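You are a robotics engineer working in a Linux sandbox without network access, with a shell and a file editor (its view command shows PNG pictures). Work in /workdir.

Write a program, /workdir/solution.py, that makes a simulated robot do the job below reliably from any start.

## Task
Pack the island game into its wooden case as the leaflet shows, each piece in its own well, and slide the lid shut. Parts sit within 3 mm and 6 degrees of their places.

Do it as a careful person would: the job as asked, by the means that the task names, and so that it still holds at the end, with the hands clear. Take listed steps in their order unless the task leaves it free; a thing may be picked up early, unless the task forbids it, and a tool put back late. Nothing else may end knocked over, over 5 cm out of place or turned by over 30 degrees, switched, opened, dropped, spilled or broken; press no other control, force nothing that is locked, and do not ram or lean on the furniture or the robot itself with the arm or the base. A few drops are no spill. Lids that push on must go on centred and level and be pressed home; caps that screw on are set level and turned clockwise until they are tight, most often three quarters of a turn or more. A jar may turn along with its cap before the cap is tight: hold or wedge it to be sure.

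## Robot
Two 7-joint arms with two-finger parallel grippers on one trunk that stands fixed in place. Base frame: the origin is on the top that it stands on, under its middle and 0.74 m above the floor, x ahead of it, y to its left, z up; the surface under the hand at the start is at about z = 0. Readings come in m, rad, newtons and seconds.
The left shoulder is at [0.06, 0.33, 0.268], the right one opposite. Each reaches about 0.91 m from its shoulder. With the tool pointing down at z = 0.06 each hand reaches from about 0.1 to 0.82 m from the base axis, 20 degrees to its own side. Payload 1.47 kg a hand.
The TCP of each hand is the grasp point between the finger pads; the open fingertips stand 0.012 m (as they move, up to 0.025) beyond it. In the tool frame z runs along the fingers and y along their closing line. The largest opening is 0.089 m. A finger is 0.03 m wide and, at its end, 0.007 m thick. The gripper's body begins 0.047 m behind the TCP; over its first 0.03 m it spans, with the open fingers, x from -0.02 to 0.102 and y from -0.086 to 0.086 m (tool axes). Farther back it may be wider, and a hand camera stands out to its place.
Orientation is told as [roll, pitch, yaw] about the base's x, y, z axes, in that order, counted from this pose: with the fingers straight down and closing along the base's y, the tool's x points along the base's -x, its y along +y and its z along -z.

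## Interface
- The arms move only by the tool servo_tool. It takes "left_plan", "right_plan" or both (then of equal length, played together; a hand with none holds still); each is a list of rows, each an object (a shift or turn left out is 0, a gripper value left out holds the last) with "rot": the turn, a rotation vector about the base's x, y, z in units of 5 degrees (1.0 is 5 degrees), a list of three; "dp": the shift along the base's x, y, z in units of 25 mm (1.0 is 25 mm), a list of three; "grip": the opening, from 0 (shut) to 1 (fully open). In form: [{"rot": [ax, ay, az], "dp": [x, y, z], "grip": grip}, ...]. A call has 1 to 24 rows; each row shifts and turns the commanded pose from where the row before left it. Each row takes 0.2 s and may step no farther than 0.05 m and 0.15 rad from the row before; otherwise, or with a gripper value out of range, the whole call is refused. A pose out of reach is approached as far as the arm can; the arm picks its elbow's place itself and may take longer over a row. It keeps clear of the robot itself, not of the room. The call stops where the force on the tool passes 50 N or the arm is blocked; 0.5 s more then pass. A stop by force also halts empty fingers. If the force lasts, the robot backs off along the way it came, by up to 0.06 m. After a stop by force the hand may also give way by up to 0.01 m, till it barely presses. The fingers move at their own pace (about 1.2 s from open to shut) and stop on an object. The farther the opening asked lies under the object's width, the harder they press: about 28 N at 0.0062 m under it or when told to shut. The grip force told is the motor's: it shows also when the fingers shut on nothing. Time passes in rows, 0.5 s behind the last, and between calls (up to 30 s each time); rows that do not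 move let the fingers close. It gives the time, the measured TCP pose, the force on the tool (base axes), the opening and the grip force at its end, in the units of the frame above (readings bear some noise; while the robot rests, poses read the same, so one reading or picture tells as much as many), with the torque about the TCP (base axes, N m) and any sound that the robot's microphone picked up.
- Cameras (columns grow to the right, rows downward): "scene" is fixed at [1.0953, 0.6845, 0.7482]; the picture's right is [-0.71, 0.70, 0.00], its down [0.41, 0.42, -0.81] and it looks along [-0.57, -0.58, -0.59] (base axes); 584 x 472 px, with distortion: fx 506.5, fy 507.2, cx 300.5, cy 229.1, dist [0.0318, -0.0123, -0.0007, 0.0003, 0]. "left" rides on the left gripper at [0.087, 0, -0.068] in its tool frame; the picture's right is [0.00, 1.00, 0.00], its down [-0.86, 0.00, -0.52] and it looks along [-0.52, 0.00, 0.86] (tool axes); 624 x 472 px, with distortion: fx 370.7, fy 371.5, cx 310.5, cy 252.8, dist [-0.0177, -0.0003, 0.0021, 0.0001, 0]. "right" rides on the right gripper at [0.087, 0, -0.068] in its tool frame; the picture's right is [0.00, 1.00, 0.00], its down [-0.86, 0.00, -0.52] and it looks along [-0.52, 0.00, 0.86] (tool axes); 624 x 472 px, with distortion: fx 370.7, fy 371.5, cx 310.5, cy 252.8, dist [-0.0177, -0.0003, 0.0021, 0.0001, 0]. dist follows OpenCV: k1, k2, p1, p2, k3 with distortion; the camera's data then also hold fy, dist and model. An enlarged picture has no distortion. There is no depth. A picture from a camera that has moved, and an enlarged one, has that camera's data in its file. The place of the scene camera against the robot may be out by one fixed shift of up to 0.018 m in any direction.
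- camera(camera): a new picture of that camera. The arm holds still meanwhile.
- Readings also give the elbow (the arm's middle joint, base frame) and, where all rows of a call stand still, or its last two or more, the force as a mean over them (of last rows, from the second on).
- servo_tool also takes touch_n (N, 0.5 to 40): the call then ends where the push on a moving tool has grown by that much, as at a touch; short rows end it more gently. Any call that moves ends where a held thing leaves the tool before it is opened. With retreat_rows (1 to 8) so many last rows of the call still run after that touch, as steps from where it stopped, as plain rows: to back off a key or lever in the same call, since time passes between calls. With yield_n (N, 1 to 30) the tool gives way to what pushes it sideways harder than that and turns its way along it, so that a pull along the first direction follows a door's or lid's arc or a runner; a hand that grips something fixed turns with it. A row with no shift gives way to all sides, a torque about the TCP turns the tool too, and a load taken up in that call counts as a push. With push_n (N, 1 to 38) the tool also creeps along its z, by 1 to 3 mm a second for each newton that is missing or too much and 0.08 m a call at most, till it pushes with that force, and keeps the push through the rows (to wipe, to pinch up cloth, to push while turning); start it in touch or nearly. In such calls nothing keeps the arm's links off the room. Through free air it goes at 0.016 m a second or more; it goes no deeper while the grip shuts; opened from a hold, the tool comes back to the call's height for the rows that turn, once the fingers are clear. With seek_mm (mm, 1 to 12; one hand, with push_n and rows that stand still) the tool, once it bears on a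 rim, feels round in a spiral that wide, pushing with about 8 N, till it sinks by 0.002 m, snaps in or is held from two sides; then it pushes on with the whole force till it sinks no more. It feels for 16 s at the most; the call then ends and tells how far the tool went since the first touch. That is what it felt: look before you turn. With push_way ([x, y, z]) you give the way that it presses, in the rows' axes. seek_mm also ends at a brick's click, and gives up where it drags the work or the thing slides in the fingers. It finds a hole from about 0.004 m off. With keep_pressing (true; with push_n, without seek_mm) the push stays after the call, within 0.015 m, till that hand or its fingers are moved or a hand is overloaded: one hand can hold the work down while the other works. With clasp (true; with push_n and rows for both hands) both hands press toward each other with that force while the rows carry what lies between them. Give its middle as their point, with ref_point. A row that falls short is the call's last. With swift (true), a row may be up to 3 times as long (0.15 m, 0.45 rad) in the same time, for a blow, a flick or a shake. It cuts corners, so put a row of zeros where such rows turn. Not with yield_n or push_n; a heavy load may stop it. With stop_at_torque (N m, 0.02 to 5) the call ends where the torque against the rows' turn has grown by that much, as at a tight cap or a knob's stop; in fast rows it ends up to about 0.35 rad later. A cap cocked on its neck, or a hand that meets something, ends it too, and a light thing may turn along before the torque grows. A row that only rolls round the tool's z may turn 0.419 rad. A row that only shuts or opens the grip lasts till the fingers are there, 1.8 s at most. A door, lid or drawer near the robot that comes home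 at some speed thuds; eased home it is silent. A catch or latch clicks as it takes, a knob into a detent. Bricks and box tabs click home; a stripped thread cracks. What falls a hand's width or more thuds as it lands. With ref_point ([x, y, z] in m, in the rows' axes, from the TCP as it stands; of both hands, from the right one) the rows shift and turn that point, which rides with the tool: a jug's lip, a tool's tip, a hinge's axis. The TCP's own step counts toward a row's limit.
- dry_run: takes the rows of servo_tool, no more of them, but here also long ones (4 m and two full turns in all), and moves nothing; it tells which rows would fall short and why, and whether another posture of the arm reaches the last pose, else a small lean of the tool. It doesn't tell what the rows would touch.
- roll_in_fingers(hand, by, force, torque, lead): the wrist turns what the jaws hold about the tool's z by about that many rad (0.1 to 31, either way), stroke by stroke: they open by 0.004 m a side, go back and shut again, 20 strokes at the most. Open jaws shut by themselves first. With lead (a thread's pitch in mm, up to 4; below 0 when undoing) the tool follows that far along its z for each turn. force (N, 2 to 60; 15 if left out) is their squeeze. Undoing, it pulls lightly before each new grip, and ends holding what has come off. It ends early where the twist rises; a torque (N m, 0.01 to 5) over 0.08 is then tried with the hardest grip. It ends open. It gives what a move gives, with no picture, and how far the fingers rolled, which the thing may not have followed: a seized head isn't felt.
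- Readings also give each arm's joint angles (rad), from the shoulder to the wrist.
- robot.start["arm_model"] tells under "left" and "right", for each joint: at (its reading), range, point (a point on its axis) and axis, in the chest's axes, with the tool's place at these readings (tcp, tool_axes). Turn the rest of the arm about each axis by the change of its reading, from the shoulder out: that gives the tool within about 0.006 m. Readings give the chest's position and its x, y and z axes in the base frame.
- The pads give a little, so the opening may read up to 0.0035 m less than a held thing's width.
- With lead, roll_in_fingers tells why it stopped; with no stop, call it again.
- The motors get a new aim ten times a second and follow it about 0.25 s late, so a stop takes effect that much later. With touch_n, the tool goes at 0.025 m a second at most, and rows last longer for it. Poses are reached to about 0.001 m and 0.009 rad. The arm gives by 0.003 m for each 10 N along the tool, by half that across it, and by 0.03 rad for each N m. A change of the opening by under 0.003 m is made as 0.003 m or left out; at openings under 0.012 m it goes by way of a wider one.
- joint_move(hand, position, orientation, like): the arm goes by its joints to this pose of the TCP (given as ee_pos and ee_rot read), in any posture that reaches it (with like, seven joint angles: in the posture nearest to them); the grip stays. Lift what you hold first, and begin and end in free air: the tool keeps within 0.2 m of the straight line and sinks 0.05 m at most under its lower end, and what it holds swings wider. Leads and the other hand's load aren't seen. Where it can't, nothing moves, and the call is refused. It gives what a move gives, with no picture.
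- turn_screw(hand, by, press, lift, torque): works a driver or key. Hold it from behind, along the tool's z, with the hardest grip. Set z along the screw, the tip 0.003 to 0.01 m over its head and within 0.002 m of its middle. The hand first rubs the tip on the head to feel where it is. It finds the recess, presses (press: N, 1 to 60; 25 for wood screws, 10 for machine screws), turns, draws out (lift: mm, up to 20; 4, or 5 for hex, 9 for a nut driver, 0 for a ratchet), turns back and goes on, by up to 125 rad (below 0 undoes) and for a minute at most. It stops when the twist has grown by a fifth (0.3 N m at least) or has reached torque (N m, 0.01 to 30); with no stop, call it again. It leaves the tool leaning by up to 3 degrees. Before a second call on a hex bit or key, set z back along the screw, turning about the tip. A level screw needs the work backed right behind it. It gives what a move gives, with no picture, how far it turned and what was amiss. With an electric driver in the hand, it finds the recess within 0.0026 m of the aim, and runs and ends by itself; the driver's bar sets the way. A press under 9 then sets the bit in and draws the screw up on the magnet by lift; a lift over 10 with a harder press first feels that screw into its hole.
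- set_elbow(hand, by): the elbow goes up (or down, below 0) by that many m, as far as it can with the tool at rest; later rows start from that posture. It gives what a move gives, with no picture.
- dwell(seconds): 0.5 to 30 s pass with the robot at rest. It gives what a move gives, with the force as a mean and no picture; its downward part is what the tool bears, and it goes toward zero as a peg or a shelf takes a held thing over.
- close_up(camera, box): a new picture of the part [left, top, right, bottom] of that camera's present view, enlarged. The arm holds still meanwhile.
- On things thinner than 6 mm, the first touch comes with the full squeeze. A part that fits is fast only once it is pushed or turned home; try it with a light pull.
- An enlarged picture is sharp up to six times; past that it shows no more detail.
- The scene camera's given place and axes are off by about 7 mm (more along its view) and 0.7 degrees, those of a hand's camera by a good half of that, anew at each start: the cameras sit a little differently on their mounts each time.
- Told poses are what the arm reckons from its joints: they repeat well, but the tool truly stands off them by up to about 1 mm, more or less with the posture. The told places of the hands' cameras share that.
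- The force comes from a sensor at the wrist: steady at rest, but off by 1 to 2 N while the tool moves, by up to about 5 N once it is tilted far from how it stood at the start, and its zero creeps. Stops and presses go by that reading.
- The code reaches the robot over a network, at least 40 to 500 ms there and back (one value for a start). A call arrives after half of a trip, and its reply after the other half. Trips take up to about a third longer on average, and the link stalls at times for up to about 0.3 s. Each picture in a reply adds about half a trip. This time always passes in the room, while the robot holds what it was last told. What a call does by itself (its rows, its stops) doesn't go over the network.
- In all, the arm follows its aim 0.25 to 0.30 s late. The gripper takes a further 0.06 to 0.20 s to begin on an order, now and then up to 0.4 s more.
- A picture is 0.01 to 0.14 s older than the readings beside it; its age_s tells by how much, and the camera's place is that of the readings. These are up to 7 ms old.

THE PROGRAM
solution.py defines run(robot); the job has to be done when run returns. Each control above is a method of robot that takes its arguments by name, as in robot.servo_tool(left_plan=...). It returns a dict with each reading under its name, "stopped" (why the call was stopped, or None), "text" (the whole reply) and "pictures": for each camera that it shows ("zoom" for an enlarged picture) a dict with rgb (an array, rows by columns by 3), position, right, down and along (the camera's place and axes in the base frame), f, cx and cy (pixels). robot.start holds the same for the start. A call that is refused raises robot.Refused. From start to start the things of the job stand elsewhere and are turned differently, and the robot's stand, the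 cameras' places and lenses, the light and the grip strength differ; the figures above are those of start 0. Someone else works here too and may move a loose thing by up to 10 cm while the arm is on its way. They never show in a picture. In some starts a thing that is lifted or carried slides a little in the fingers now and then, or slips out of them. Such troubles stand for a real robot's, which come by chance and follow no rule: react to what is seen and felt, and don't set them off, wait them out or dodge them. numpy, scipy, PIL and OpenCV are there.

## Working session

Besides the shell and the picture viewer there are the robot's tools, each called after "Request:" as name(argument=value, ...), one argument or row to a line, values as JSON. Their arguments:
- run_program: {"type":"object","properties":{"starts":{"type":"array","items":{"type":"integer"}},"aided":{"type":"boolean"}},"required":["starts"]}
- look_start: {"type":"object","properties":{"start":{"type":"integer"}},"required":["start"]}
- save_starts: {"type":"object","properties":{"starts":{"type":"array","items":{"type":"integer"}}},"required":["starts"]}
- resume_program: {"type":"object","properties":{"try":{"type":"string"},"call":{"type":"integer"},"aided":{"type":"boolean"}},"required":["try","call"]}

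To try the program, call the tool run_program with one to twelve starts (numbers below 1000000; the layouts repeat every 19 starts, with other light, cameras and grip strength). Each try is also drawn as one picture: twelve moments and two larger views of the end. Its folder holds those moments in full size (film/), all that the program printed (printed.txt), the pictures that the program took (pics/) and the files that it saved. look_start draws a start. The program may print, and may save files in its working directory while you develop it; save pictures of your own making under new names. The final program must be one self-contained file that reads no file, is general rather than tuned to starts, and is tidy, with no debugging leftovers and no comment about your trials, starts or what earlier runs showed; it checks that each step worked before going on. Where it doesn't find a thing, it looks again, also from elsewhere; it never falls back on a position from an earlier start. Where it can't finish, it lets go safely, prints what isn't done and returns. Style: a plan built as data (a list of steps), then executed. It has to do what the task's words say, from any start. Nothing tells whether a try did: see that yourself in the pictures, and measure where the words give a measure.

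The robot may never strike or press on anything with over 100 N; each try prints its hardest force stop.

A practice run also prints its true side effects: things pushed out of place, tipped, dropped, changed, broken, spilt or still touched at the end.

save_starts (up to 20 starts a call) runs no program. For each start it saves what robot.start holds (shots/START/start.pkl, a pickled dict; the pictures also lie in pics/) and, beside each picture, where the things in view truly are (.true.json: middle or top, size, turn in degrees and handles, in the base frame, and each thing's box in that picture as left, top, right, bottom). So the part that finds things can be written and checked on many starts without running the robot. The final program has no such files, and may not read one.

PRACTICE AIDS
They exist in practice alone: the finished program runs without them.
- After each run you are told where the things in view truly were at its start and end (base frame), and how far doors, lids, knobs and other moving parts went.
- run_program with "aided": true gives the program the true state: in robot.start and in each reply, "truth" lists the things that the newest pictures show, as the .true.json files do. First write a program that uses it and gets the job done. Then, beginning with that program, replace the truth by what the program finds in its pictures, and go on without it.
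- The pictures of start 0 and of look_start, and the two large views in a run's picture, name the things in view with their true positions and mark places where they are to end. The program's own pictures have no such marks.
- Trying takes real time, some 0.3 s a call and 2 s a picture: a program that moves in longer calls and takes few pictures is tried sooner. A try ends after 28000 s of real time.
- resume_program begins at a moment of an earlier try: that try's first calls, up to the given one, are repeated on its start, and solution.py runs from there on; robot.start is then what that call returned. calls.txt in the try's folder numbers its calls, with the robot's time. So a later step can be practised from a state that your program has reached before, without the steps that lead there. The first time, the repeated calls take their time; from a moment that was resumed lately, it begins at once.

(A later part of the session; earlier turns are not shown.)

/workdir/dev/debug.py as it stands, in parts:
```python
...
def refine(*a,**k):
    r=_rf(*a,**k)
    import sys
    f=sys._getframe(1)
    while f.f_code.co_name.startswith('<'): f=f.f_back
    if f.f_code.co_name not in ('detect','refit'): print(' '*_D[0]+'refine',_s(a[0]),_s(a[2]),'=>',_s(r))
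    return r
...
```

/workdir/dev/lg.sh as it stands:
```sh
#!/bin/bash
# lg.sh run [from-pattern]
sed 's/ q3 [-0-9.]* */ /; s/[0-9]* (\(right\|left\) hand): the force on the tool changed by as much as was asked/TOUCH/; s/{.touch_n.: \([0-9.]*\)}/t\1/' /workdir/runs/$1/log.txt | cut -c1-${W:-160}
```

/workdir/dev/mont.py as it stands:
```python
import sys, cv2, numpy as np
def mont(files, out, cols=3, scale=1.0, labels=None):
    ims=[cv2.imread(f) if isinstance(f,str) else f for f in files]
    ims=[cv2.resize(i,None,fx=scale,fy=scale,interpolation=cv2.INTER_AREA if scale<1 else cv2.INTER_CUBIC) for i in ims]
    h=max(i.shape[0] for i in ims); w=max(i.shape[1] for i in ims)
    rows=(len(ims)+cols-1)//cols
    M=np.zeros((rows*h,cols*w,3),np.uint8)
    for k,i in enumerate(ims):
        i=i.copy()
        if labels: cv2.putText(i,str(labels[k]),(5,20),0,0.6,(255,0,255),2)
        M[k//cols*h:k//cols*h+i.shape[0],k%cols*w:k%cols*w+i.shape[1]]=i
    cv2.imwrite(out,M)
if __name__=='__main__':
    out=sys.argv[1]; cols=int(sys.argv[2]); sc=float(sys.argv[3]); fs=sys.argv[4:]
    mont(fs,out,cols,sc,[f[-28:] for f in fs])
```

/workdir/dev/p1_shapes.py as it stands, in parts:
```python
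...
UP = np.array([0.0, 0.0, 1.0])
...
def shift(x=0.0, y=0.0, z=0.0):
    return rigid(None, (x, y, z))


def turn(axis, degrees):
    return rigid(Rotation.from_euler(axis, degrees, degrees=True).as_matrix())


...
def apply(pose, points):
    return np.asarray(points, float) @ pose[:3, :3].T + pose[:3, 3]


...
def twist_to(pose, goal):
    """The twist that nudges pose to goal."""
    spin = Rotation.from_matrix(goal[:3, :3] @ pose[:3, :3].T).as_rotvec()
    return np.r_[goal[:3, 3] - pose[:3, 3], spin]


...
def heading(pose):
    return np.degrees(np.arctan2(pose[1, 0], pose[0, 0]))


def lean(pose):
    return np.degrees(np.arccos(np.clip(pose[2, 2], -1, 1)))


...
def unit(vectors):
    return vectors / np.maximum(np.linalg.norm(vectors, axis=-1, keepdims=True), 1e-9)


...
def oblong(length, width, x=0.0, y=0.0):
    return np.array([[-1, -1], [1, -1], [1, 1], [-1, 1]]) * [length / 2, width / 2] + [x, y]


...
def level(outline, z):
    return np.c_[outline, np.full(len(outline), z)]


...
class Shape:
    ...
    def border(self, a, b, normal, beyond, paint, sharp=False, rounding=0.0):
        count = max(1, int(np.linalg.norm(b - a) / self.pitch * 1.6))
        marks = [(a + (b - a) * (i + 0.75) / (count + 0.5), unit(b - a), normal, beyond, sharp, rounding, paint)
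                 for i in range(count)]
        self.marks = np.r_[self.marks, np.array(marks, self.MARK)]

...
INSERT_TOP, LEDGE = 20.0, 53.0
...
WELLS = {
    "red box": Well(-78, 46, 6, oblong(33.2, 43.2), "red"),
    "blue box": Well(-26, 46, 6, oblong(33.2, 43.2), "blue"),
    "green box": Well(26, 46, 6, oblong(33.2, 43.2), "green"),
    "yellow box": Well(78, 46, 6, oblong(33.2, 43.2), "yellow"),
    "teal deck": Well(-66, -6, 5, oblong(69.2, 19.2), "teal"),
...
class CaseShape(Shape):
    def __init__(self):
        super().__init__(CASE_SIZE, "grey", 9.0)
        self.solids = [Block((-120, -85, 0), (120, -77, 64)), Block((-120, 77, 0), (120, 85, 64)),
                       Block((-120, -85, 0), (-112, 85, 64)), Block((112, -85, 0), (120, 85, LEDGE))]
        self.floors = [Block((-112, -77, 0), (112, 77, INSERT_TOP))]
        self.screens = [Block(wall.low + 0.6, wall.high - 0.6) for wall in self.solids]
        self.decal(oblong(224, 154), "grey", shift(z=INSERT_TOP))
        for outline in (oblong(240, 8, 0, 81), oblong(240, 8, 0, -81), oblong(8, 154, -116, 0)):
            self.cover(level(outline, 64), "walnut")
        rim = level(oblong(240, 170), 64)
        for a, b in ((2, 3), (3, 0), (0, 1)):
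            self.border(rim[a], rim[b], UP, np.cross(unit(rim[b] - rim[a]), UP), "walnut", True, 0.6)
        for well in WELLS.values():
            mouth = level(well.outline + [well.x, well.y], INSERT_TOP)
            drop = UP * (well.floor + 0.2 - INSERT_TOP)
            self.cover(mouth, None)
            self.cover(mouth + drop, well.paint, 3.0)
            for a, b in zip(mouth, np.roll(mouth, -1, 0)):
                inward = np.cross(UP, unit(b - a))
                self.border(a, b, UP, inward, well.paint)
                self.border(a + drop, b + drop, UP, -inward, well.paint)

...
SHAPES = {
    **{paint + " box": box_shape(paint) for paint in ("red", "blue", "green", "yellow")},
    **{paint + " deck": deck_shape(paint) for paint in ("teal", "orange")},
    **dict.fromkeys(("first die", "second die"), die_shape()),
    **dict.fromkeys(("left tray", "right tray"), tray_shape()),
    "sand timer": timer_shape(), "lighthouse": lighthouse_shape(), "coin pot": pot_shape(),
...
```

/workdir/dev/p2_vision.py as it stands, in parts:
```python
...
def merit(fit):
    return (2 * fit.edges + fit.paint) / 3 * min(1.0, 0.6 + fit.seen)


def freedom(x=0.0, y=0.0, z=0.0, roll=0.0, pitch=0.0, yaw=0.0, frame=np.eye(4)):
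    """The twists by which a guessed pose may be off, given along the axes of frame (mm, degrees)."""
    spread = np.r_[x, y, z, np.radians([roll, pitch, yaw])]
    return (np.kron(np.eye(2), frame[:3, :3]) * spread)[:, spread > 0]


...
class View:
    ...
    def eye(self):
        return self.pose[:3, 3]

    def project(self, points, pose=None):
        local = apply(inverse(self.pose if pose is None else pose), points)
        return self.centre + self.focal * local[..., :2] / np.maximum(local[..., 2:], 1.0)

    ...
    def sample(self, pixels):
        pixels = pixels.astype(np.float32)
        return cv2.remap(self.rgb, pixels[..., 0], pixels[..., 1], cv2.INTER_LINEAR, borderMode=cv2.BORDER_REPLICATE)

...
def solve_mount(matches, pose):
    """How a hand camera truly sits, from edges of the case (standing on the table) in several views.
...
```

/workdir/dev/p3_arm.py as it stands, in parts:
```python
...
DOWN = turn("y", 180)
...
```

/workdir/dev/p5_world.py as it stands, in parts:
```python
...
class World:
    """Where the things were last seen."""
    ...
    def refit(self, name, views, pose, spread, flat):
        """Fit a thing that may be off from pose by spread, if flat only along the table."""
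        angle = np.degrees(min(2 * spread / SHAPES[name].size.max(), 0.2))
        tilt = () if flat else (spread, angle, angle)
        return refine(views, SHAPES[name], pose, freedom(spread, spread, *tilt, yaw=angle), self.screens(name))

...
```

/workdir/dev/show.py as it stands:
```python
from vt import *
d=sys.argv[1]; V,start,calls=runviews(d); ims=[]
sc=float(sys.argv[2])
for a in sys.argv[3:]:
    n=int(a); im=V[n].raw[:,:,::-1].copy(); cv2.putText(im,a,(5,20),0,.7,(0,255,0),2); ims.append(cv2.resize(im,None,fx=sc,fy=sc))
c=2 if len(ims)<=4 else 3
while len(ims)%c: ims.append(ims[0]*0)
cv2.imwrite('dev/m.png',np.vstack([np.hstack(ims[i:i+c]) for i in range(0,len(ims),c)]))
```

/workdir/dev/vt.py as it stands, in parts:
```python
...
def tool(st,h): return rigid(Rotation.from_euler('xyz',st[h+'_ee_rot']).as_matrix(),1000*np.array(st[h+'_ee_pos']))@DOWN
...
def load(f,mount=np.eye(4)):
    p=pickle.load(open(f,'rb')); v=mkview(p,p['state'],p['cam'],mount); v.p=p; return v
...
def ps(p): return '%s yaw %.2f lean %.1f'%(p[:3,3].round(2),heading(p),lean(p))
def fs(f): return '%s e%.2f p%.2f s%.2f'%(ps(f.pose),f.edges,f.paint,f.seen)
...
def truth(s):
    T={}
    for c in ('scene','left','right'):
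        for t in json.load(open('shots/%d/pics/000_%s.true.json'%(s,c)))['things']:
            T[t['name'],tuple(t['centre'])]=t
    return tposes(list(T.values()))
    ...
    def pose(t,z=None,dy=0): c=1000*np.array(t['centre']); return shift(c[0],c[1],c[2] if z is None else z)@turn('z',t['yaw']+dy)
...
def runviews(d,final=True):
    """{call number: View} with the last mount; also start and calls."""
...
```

Request:
resume_program(
  try="010_start1",
  call=296,
  aided=true,
)

```text
start 1: the program ran to its end; ended at 501 s after 23 calls; force stops 0; side effects: none; picture: runs/011_start1/film.png
truly, at the start (base frame, m): game case middle [0.532, -0.003, 0.032], turned 88.0 degrees; player box middle [0.424, -0.283, 0.023], turned 90.0 degrees; player box middle [0.424, -0.413, 0.023], turned 90.0 degrees; player box middle [0.424, -0.218, 0.023], turned 90.0 degrees; player box middle [0.424, -0.348, 0.023], turned 90.0 degrees; card deck middle [0.509, -0.258, 0.027], turned 90.0 degrees; card deck middle [0.509, -0.373, 0.027], turned 90.0 degrees; sand timer middle [0.594, -0.38, 0.017], turned -180.0 degrees; game die middle [0.594, -0.282, 0.015], turned 90.0 degrees; game die middle [0.617, 0.293, 0.015], turned 89.0 degrees; coin pot middle [0.615, 0.213, 0.022], turned 89.0 degrees; lighthouse pawn middle [0.594, -0.217, 0.026], turned 90.0 degrees; sliding lid middle [0.475, 0.296, 0.028], turned 89.0 degrees; island game tray middle [0.517, 0.295, 0.009], turned 89.0 degrees; island game leaflet middle [0.202, -0.069, 0.133], turned 90.0 degrees; island game tray middle [0.509, -0.313, 0.008], turned 90.0 degrees
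truly, at the end (base frame, m): game case middle [0.531, -0.009, 0.032], turned 86.0 degrees; sliding lid middle [0.532, -0.005, 0.064], turned 86.0 degrees; island game tray middle [0.509, -0.313, 0.008], turned 90.0 degrees; green shorts middle [0.286, -0.612, 0.036], its own corners (two of the hem, then the upper outer ends) [[0.246, -0.66, 0.005], [0.356, -0.64, 0.005], [0.373, -0.663, 0.03], [0.243, -0.703, 0.009]], the middle of its top edge [0.371, -0.62, 0.049], 19% lying open; clothes basket middle [0.295, -0.61, 0.043], turned 90.0 degrees; island game tray middle [0.517, 0.295, 0.009], turned 89.0 degrees; island game leaflet middle [0.202, -0.069, 0.133], turned 90.0 degrees
 cpu 5
```

```bash
cd /workdir && dev/lg.sh 011_start1 | grep -v '^\["left joints'; python3 dev/show.py runs/011_start1 0.8 3 13 21 23
```

```text
#1 t471 r s (538.5 -199.5 233.3 y90.0 l3.8) F 0.1 0.0 -0.2 T -0.01 0.02 -0.02 g88.9/0 
#2 t472 r j (531.7 -147.3 225.8 y90.2 l18.5) F 0.0 -0.1 -0.3 T 0.03 0.0 -0.01 g88.9/0 
TRUTH [('game case', [0.532, 0.001, 0.032], 86.0, 0), ('sliding l', [0.534, 0.022, 0.064], 86.0, 0)]
refit lid [V3] (533.7 21.2 53.7 y85.8 l0.3) 2.00 False => (535.2 21.2 53.4 y85.4 l0.2) e0.92 p0.88 s0.82 m0.91
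refit case [V3] (531.5 1.3 0.0 y86.0 l0.0) 3.00 True => (533.0 0.5 0.0 y85.4 l0.0) e0.94 p0.83 s0.29 m0.81
REL (20.8 -0.6 53.4 y0.0 l0.2) [-94.7  -0.6  53.2]
#4 t475 l s (539.5 119.9 84.1 y176.1 l0.6) F 0.7 -0.1 -2.0 T 0.1 0.01 -0.03 g14.1/28 t8 
TRUTH [('game case', [0.532, 0.001, 0.032], 86.0, 0), ('sliding l', [0.533, 0.011, 0.064], 86.0, 0)]
refit lid [V5] (533.0 10.2 53.6 y86.3 l0.2) 2.00 False => (533.8 10.4 53.6 y85.9 l0.2) e0.95 p0.88 s0.79 m0.93
refit case [V5] (533.0 0.5 0.0 y85.4 l0.0) 3.00 True => (532.9 0.5 0.0 y85.4 l0.0) e0.99 p0.95 s0.27 m0.85
REL (10.0 -0.1 53.6 y0.4 l0.2) [-105.5   -0.9   53.4]
#6 t476 l s (539.4 116.7 84.4 y176.0 l0.5) F -0.2 0.4 -1.4 T 0.11 0.06 -0.03 g14.1/28 t8 
TRUTH [('game case', [0.532, 0.001, 0.032], 86.0, 0), ('sliding l', [0.533, 0.008, 0.064], 86.0, 0)]
refit lid [V7] (532.7 7.1 53.9 y86.2 l0.1) 2.00 False => (533.8 7.2 53.5 y85.7 l0.3) e0.95 p0.89 s0.71 m0.93
refit case [V7] (532.9 0.5 0.0 y85.4 l0.0) 3.00 True => (532.9 0.4 0.0 y85.4 l0.0) e0.99 p0.95 s0.27 m0.85
REL (6.9 -0.3 53.5 y0.3 l0.3) [-108.6   -0.9   53.4]
#8 t478 l s (538.9 114.0 83.9 y176.1 l0.6) F -0.1 0.2 0.1 T 0.02 0.04 -0.03 g14.1/28 t8 
TRUTH [('game case', [0.532, 0.001, 0.032], 86.0, 0), ('sliding l', [0.533, 0.005, 0.064], 86.0, 0)]
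refit lid [V9] (532.4 4.3 53.6 y86.3 l0.2) 2.00 False => (533.4 4.5 53.4 y85.8 l0.3) e0.95 p0.89 s0.71 m0.93
refit case [V9] (532.9 0.4 0.0 y85.4 l0.0) 3.00 True => (532.9 0.4 0.0 y85.5 l0.0) e1.00 p0.95 s0.27 m0.86
REL (4.1 -0.2 53.4 y0.3 l0.3) [-111.4   -0.8   53.5]
#10 t480 l s (539.4 112.3 84.2 y176.1 l0.5) F -0.3 3.9 0.3 T -0.05 0.03 -0.16 g14.1/27 t8 
TRUTH [('game case', [0.532, 0.0, 0.032], 86.0, 0), ('sliding l', [0.533, 0.003, 0.064], 86.0, 0)]
refit lid [V11] (532.9 2.6 53.9 y86.3 l0.1) 2.00 False => (533.6 2.7 53.4 y85.8 l0.1) e0.94 p0.88 s0.71 m0.92
refit case [V11] (532.9 0.4 0.0 y85.5 l0.0) 3.00 True => (532.7 -0.7 0.0 y85.7 l0.0) e0.97 p0.95 s0.27 m0.84
REL (3.4 -0.7 53.4 y0.0 l0.1) [-112.1   -0.8   53.5]
#12 t482 l s (537.7 103.9 84.1 y175.9 l0.6) F 0.2 2.7 0.4 T -0.01 -0.02 0.06 g14.1/28 t8 
TRUTH [('game case', [0.531, -0.009, 0.032], 86.0, 0), ('sliding l', [0.532, -0.005, 0.064], 86.0, 0)]
refit lid [V13] (530.8 -5.7 53.6 y86.1 l0.1) 2.00 False => (532.2 -5.4 53.5 y85.8 l0.2) e0.95 p0.89 s0.71 m0.93
refit case [V13] (532.7 -0.7 0.0 y85.7 l0.0) 3.00 True => (532.1 -1.0 0.0 y85.7 l0.0) e0.95 p0.68 s0.27 m0.75
REL (-4.4 -0.4 53.5 y0.0 l0.2) [-119.9   -0.5   53.7]
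> release left 10
 #14 t484 l s (537.7 103.1 83.9 y175.9 l0.6) F 0.1 0.1 0.5 T 0.0 0.02 0.0 g24.4/0 
#15 t485 l s (537.5 103.2 101.3 y175.9 l0.6) F 0.1 0.0 0.7 T 0.02 0.01 0.0 g24.4/0 
#16 t488 r j (479.5 -450.1 260.0 y-179.9 l0.1) F -0.2 0.2 -0.2 T -0.03 -0.02 -0.02 g88.9/0 
#17 t490 l j (531.1 -15.6 215.0 y89.8 l11.0) F 0.1 -0.1 0.2 T 0.03 0.01 0.0 g24.4/0 
#18 t492 l s (531.3 -15.5 215.5 y89.8 l11.1) F -0.1 -0.1 0.6 T 0.06 -0.03 0.0 g88.9/0 
TRUTH [('game case', [0.531, -0.009, 0.032], 86.0, 0), ('sliding l', [0.532, -0.005, 0.064], 86.0, 0)]
refit lid [V19] (530.8 -5.7 53.6 y86.1 l0.1) 2.00 False => (531.3 -4.5 53.3 y85.9 l0.2) e0.99 p0.91 s0.71 m0.97
refit case [V19] (532.1 -1.0 0.0 y85.7 l0.0) 3.00 True => (531.1 -0.1 0.0 y85.9 l0.0) e0.90 p0.90 s0.23 m0.75
REL (-4.3 -0.5 53.3 y0.0 l0.2)
#20 t497 l j (531.8 17.8 215.3 y-89.7 l11.1) F -0.1 0.5 0.6 T -0.08 -0.01 0.0 g88.9/0 
TRUTH [('game case', [0.531, -0.009, 0.032], 86.0, 0), ('sliding l', [0.532, -0.005, 0.064], 86.0, 0)]
refit lid [V21] (530.8 -5.7 53.6 y86.1 l0.1) 2.00 False => (531.3 -3.9 53.2 y85.9 l0.1) e0.95 p0.90 s0.71 m0.93
refit case [V21] (532.1 -1.0 0.0 y85.7 l0.0) 3.00 True => (531.3 0.8 0.0 y85.9 l0.0) e0.91 p0.98 s0.23 m0.77
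REL (-4.7 -0.4 53.2 y0.0 l0.1)
#22 t501 l j (548.6 0.8 216.1 y179.8 l11.1) F 0.1 0.2 0.5 T -0.01 0.03 0.0 g88.9/0 
TRUTH [('game case', [0.531, -0.009, 0.032], 86.0, 0), ('sliding l', [0.532, -0.005, 0.064], 86.0, 0)]
refit lid [V23] (530.8 -5.7 53.6 y86.1 l0.1) 2.00 False => (531.6 -4.3 52.9 y86.0 l0.1) e0.98 p0.89 s0.71 m0.95
refit case [V23] (532.1 -1.0 0.0 y85.7 l0.0) 3.00 True => (531.6 0.4 0.0 y85.7 l0.0) e0.94 p0.97 s0.25 m0.80
REL (-4.7 -0.4 52.9 y0.2 l0.1)
```

View /workdir/dev/m.png

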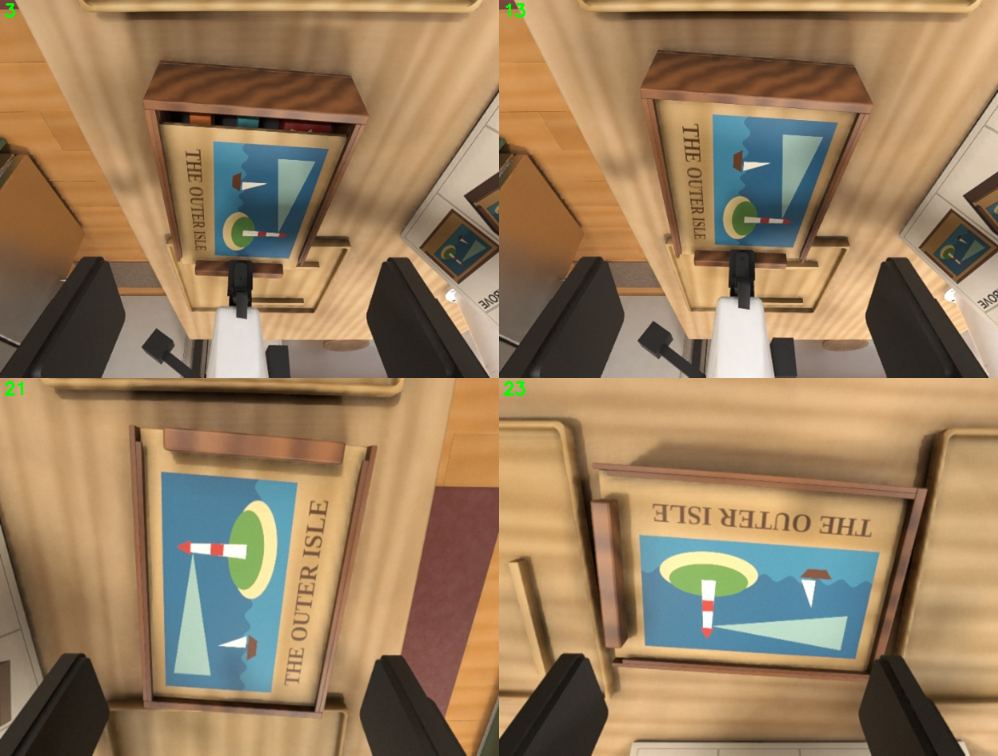

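```bash
cd /workdir && cat > dev/t21.py <<'E'
from vt import *
for s in range(19):
    T={}
    for c in ('scene','left','right'):
        for t in json.load(open('shots/%d/pics/000_%s.true.json'%(s,c)))['things']:
            if not any(k in t['name'] for k in('game','player','deck','timer','pot','pawn','lid')): T[t['name']]=(t['centre'],t.get('size'))
    P=truth(s); print(s,P['right tray'][:2,3],P['left tray'][:2,3],{k:v for k,v in T.items() if 'shorts' not in k})
V,start,calls=runviews('runs/011_start1')
case=shift(531.0,-8.3)@turn('z',85.9)
P=np.stack([*np.meshgrid(np.arange(-130,130,.2),np.arange(95,-95,-.2)),np.full((950,1300),64.)],-1)
im=V[23].sample(V[23].project(apply(case,P))).clip(0,255).astype('u1')[:,:,::-1].copy()
for x in (-120,-112,112,120):
    for y in (-85,-81,-77,77,81,85): cv2.circle(im,(int((x+130)*5),int((95-y)*5)),1,(0,255,0),-1)
cv2.imwrite('dev/m.png',cv2.resize(np.hstack([im[:150,:150],im[:150,-150:],im[-150:,:150],im[-150:,-150:]]),None,fx=2,fy=2))
E
python3 dev/t21.py
```

```text
0 [ 529. -316.] [540. 290.] {}
1 [ 509. -313.] [517. 295.] {}
2 [ 526. -214.] [514. 445.] {}
3 [ 515. -315.] [501. 297.] {}
4 [ 515. -215.] [519. 444.] {}
5 [ 531. -317.] [505. 300.] {}
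6 [ 515. -265.] [520. 378.] {}
7 [ 469. -311.] [466. 323.] {}
8 [ 514. -219.] [516. 391.] {}
9 [ 453. -367.] [468. 291.] {}
10 [ 515. -315.] [507. 307.] {}
11 [ 515. -315.] [507. 316.] {}
12 [ 515. -315.] [526. 324.] {}
13 [ 515. -215.] [531. 367.] {}
14 [ 474. -269.] [480. 363.] {}
15 [ 499. -263.] [509. 377.] {}
16 [ 518. -312.] [517. 317.] {}
17 [ 515. -215.] [510. 421.] {}
18 [ 515. -215.] [533. 435.] {}
```

View /workdir/dev/m.png

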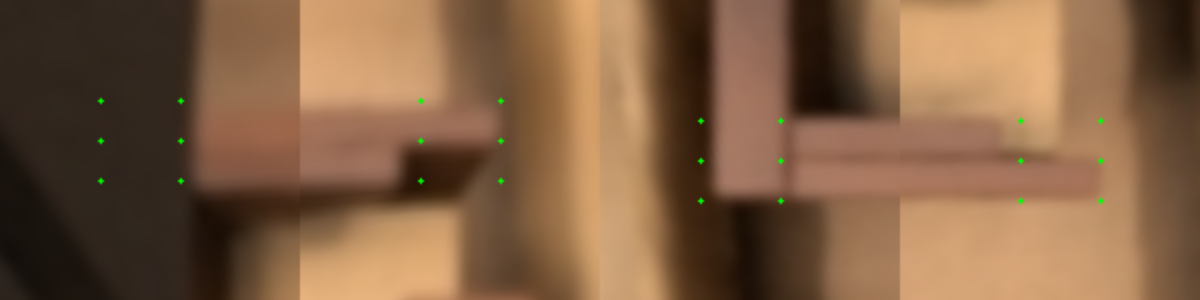

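```bash
cd /workdir && cat > dev/t22.py <<'E'
from vt import *
V,start,calls=runviews('runs/011_start1')
for n in (13,19,21,23):
    W=World(); W.poses.update(V[n].snap['poses'])
    print(n,[fs(W.refit('case',[V[n]],shift(531.5,y)@turn('z',85.9),sp,True)) for y,sp in ((-1,3.),(-8,3.))])
for d in ('008_start1','008_start2'):
    V,start,calls=runviews('runs/'+d); o=[]
    for n,v in V.items():
        if not v.snap or 'case' not in v.snap['poses']: continue
        W=World(); W.poses.update(v.snap['poses']); c=W.poses['case']
        if np.linalg.norm(v.tool[:2,3]-c[:2,3])>115: continue
        l=v.snap['hands'][v.h][2]
        if l: W.poses[l[0]]=v.tool@l[1]
        f=W.refit('case',[v],c,3.,True); o.append('%d%s %.1f %.1f %.1f e%.2f m%.2f'%(n,v.h[0],*f.pose[:2,3],heading(f.pose),f.edges,merit(f)))
    print(' | '.join(o))
    for h in ('right','left'):
        ns=[n for n,v in V.items() if v.h==h and abs(lean(v.tool@DOWN)-6.2)<.6][:3]; M=[]
        for n in ns:
            c=V[ns[-1]+2].snap['poses']['case'] if ns[-1]+2 in V else V[n].snap['poses']['case']; M+=refine([V[n]],SHAPES['case'],c,freedom(2,2,2,1,1,1)).matches
        m,c,e=solve_mount(M,c); print(h,ns,(twist_to(np.eye(4),m)*[1,1,1,57.3,57.3,57.3]).round(2),ps(c),round(e,2))
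E
python3 dev/t22.py; python3 - <<'E'
f='dev/p1_shapes.py'; s=open(f).read()
a=s.index("        rim = level(oblong(240, 170), 64)"); b=s.index("        for well in WELLS.values():\n            mouth")
s=s[:a]+'''        half = [(-112, 77), (110, 77), (110, 81), (120, 81), (120, 85), (-120, 85)]
        rim = level(half + [(x, -y) for x, y in half[::-1]], 64)
        ledge, foot = level(oblong(8, 154, 116), LEDGE), level(oblong(240, 170), 0)
        for a, b in [*zip(rim, np.roll(rim, -1, 0)), ledge[[1, 2]], ledge[[3, 0]]]:
            self.border(a, b, UP, np.cross(unit(b - a), UP), "walnut", True, 0.6)
        for a, b in zip(foot, np.roll(foot, -1, 0)):
            self.border(a, b, np.cross(unit(b - a), UP), -UP, "walnut", True, 0.6)
'''+s[b:]
open(f,'w').write(s)
E
echo NEW; python3 dev/t22.py
```

```text
13 ['[532.11  -0.99   0.  ] yaw 85.71 lean 0.0 e0.96 p0.68 s0.27', '[531.55  -8.73   0.  ] yaw 85.70 lean 0.0 e0.96 p0.96 s0.28']
19 ['[531.13  -0.15   0.  ] yaw 85.89 lean 0.0 e0.90 p0.90 s0.23', '[530.58  -7.6    0.  ] yaw 85.88 lean 0.0 e0.87 p1.00 s0.23']
21 ['[531.28   0.82   0.  ] yaw 85.88 lean 0.0 e0.91 p0.98 s0.23', '[530.77  -6.44   0.  ] yaw 85.90 lean 0.0 e0.93 p0.93 s0.23']
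23 ['[531.61   0.37   0.  ] yaw 85.73 lean 0.0 e0.94 p0.97 s0.25', '[531.32  -7.47   0.  ] yaw 85.97 lean 0.0 e0.72 p1.00 s0.23']
5r 534.9 -2.0 87.3 e0.36 m0.51 | 7r 533.4 0.5 86.4 e0.33 m0.51 | 9r 536.2 -5.7 87.1 e0.38 m0.55 | 11r 532.7 -2.7 87.5 e0.94 m0.89 | 13r 533.1 -2.3 87.5 e0.99 m0.98 | 22l 532.2 -1.8 87.7 e0.96 m0.96 | 24l 532.1 -2.0 87.7 e0.91 m0.92 | 26l 532.3 -2.1 87.8 e0.97 m0.95 | 39r 532.6 -2.5 87.5 e0.93 m0.94 | 46r 532.6 -2.5 87.5 e0.83 m0.87 | 56r 532.5 -2.5 87.5 e0.93 m0.93 | 66r 532.5 -2.2 87.5 e0.84 m0.87 | 76r 532.3 -2.5 87.5 e0.91 m0.91 | 83r 532.6 -2.5 87.5 e0.89 m0.91 | 93r 532.5 -2.5 87.5 e0.85 m0.84 | 101r 532.0 -2.5 87.6 e0.93 m0.82 | 111r 532.7 -2.5 87.6 e0.85 m0.86 | 121r 532.6 -2.6 87.6 e0.72 m0.74 | 131r 532.9 -2.7 87.6 e0.78 m0.76 | 141r 532.5 -2.4 87.6 e0.80 m0.78 | 151r 532.5 -2.2 87.6 e0.74 m0.80 | 161r 532.2 -2.3 87.6 e0.92 m0.89 | 171r 532.4 -2.7 87.5 e0.89 m0.82 | 181r 532.4 -2.7 87.5 e0.88 m0.79 | 192l 531.8 -2.3 87.7 e0.74 m0.61 | 203l 531.7 0.7 86.1 e0.82 m0.67 | 214r 532.0 0.6 85.8 e0.75 m0.71 | 225r 532.0 0.7 85.9 e0.82 m0.70 | 236l 531.6 1.1 86.0 e0.78 m0.64 | 246l 531.6 1.5 86.0 e0.83 m0.68
right [3, 5, 7] [ 0.88  1.71  9.5  -0.33 -0.09 -0.52] [532.73  -2.51   0.  ] yaw 88.04 lean 0.0 0.28
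left [22, 24, 26] [ 5.33 -0.55 13.51  0.14 -0.13 -0.36] [532.19  -1.93   0.  ] yaw 87.75 lean 0.0 0.28
5r 502.7 123.7 -5.0 e0.91 m0.92 | 7r 502.8 124.1 -5.0 e0.93 m0.91 | 9r 502.9 124.0 -5.0 e0.88 m0.89 | 32l 502.7 124.0 -4.7 e0.95 m0.95 | 34l 502.9 123.8 -4.8 e0.96 m0.95 | 36l 503.0 124.1 -4.8 e0.92 m0.93 | 41l 502.9 124.2 -4.7 e0.91 m0.88 | 44l 502.9 124.5 -4.8 e0.92 m0.82 | 59l 460.8 83.0 89.9 e0.96 m0.96 | 70r 461.0 82.0 89.6 e0.95 m0.95 | 80r 461.1 81.8 89.5 e0.87 m0.90 | 90r 460.5 82.0 89.6 e0.87 m0.89 | 97r 460.5 82.0 89.5 e0.81 m0.85 | 107r 460.0 81.9 89.6 e0.93 m0.92 | 116r 459.9 81.8 89.5 e0.85 m0.87 | 126r 459.4 81.7 89.5 e0.92 m0.91 | 136r 459.8 81.7 89.3 e0.85 m0.81 | 146r 462.3 82.7 89.4 e0.90 m0.90 | 156r 462.0 82.6 89.4 e0.79 m0.80 | 166r 462.1 83.1 89.5 e0.84 m0.81 | 176r 461.8 82.8 89.4 e0.85 m0.82 | 186r 460.4 82.5 89.4 e0.85 m0.87 | 196r 460.1 82.1 89.5 e0.95 m0.86 | 206r 460.5 82.4 89.4 e0.91 m0.80 | 217r 461.0 82.6 88.8 e0.94 m0.80 | 228l 461.7 83.0 89.1 e0.90 m0.73 | 238l 462.8 83.2 88.7 e0.89 m0.80 | 249r 462.4 83.3 88.4 e0.73 m0.70 | 260r 461.0 84.4 87.9 e0.79 m0.70 | 271l 461.0 84.2 88.2 e0.84 m0.73 | 281l 460.9 84.1 88.2 e0.86 m0.72
right [3, 5, 7] [-2.59 -1.95  1.08  0.25 -0.22 -0.49] [502.77 123.99   0.  ] yaw -4.43 lean 0.0 0.25
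left [32, 34, 36] [ 1.72  2.56  1.55  0.06 -0.04  0.03] [502.9  123.99   0.  ] yaw -4.76 lean 0.0 0.3
NEW
13 ['[532.36   1.02   0.  ] yaw 85.69 lean 0.0 e0.83 p0.67 s0.41', '[531.63  -8.61   0.  ] yaw 85.66 lean 0.0 e0.95 p0.96 s0.41']
19 ['[531.14  -0.15   0.  ] yaw 85.88 lean 0.0 e0.81 p0.90 s0.34', '[530.58  -7.81   0.  ] yaw 85.87 lean 0.0 e0.91 p1.00 s0.34']
21 ['[531.27   0.54   0.  ] yaw 85.88 lean 0.0 e0.79 p0.98 s0.42', '[530.79  -6.2    0.  ] yaw 85.90 lean 0.0 e0.91 p0.93 s0.38']
23 ['[531.74   0.29   0.  ] yaw 85.88 lean 0.0 e0.83 p0.97 s0.37', '[531.14  -7.39   0.  ] yaw 85.89 lean 0.0 e0.87 p1.00 s0.35']
5r 534.1 -2.2 87.6 e0.36 m0.53 | 7r 536.1 -3.1 87.6 e0.34 m0.49 | 9r 536.7 -5.4 87.5 e0.43 m0.58 | 11r 532.7 -2.7 87.5 e0.94 m0.91 | 13r 533.1 -2.4 87.5 e0.99 m0.97 | 22l 532.2 -1.9 87.7 e0.96 m0.95 | 24l 532.1 -2.0 87.7 e0.91 m0.91 | 26l 532.3 -2.2 87.8 e0.94 m0.94 | 39r 532.6 -2.5 87.5 e0.93 m0.94 | 46r 532.6 -2.5 87.5 e0.84 m0.86 | 56r 532.5 -2.4 87.5 e0.92 m0.93 | 66r 532.5 -2.2 87.5 e0.83 m0.86 | 76r 532.3 -2.5 87.5 e0.83 m0.86 | 83r 532.6 -2.5 87.5 e0.87 m0.89 | 93r 532.5 -2.5 87.5 e0.77 m0.79 | 101r 532.0 -2.6 87.6 e0.85 m0.78 | 111r 532.7 -2.5 87.6 e0.83 m0.84 | 121r 532.6 -2.6 87.6 e0.69 m0.69 | 131r 532.9 -2.7 87.6 e0.79 m0.75 | 141r 532.4 -2.4 87.6 e0.82 m0.78 | 151r 532.5 -2.2 87.6 e0.73 m0.80 | 161r 532.2 -2.3 87.6 e0.91 m0.89 | 171r 532.4 -2.4 87.5 e0.90 m0.88 | 181r 532.4 -2.3 87.4 e0.88 m0.85 | 192l 532.0 -2.0 87.8 e0.82 m0.73 | 203l 531.7 1.2 86.0 e0.82 m0.73 | 214r 532.0 0.5 85.8 e0.68 m0.75 | 225r 531.9 0.7 85.8 e0.81 m0.73 | 236l 531.4 0.9 85.9 e0.80 m0.72 | 246l 531.5 1.5 86.0 e0.79 m0.70
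right [3, 5, 7] [ 0.6   1.61  9.41 -0.36 -0.02 -0.63] [532.73  -2.57   0.  ] yaw 88.16 lean 0.0 0.33
left [22, 24, 26] [ 5.26 -0.49 13.44  0.14 -0.11 -0.49] [532.19  -1.96   0.  ] yaw 87.87 lean 0.0 0.33
5r 502.7 123.7 -5.0 e0.88 m0.90 | 7r 502.8 124.1 -5.1 e0.90 m0.90 | 9r 502.8 124.0 -5.0 e0.88 m0.89 | 32l 502.7 124.0 -4.7 e0.92 m0.94 | 34l 502.9 123.8 -4.8 e0.95 m0.95 | 36l 503.0 124.1 -4.8 e0.93 m0.93 | 41l 502.9 124.3 -4.7 e0.89 m0.87 | 44l 502.8 124.6 -5.0 e0.87 m0.77 | 59l 460.7 82.9 89.9 e0.95 m0.95 | 70r 461.0 81.9 89.6 e0.94 m0.95 | 80r 461.1 81.8 89.5 e0.87 m0.90 | 90r 460.5 82.0 89.6 e0.87 m0.90 | 97r 460.5 81.9 89.5 e0.81 m0.85 | 107r 460.0 81.8 89.6 e0.88 m0.89 | 116r 459.9 81.7 89.5 e0.80 m0.84 | 126r 459.4 81.6 89.5 e0.91 m0.90 | 136r 459.8 81.5 89.4 e0.86 m0.83 | 146r 462.3 82.7 89.4 e0.87 m0.87 | 156r 462.0 82.6 89.4 e0.74 m0.74 | 166r 462.0 83.1 89.5 e0.85 m0.80 | 176r 461.8 82.8 89.4 e0.86 m0.81 | 186r 460.4 82.1 89.4 e0.85 m0.86 | 196r 460.2 82.1 89.4 e0.88 m0.84 | 206r 460.5 82.7 89.3 e0.93 m0.85 | 217r 461.0 83.0 88.7 e0.92 m0.84 | 228l 461.7 83.2 89.1 e0.92 m0.80 | 238l 462.8 83.4 88.7 e0.91 m0.87 | 249r 462.3 82.6 88.4 e0.76 m0.80 | 260r 460.9 84.1 87.8 e0.80 m0.76 | 271l 460.9 83.9 88.1 e0.84 m0.82 | 281l 460.9 84.0 88.2 e0.81 m0.75
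right [3, 5, 7] [-2.85 -1.61  0.89  0.32 -0.16 -0.57] [502.71 123.98   0.  ] yaw -4.36 lean 0.0 0.26
left [32, 34, 36] [ 1.81  2.48  1.42  0.04 -0.06  0.1 ] [502.9  123.97   0.  ] yaw -4.84 lean 0.0 0.34
```

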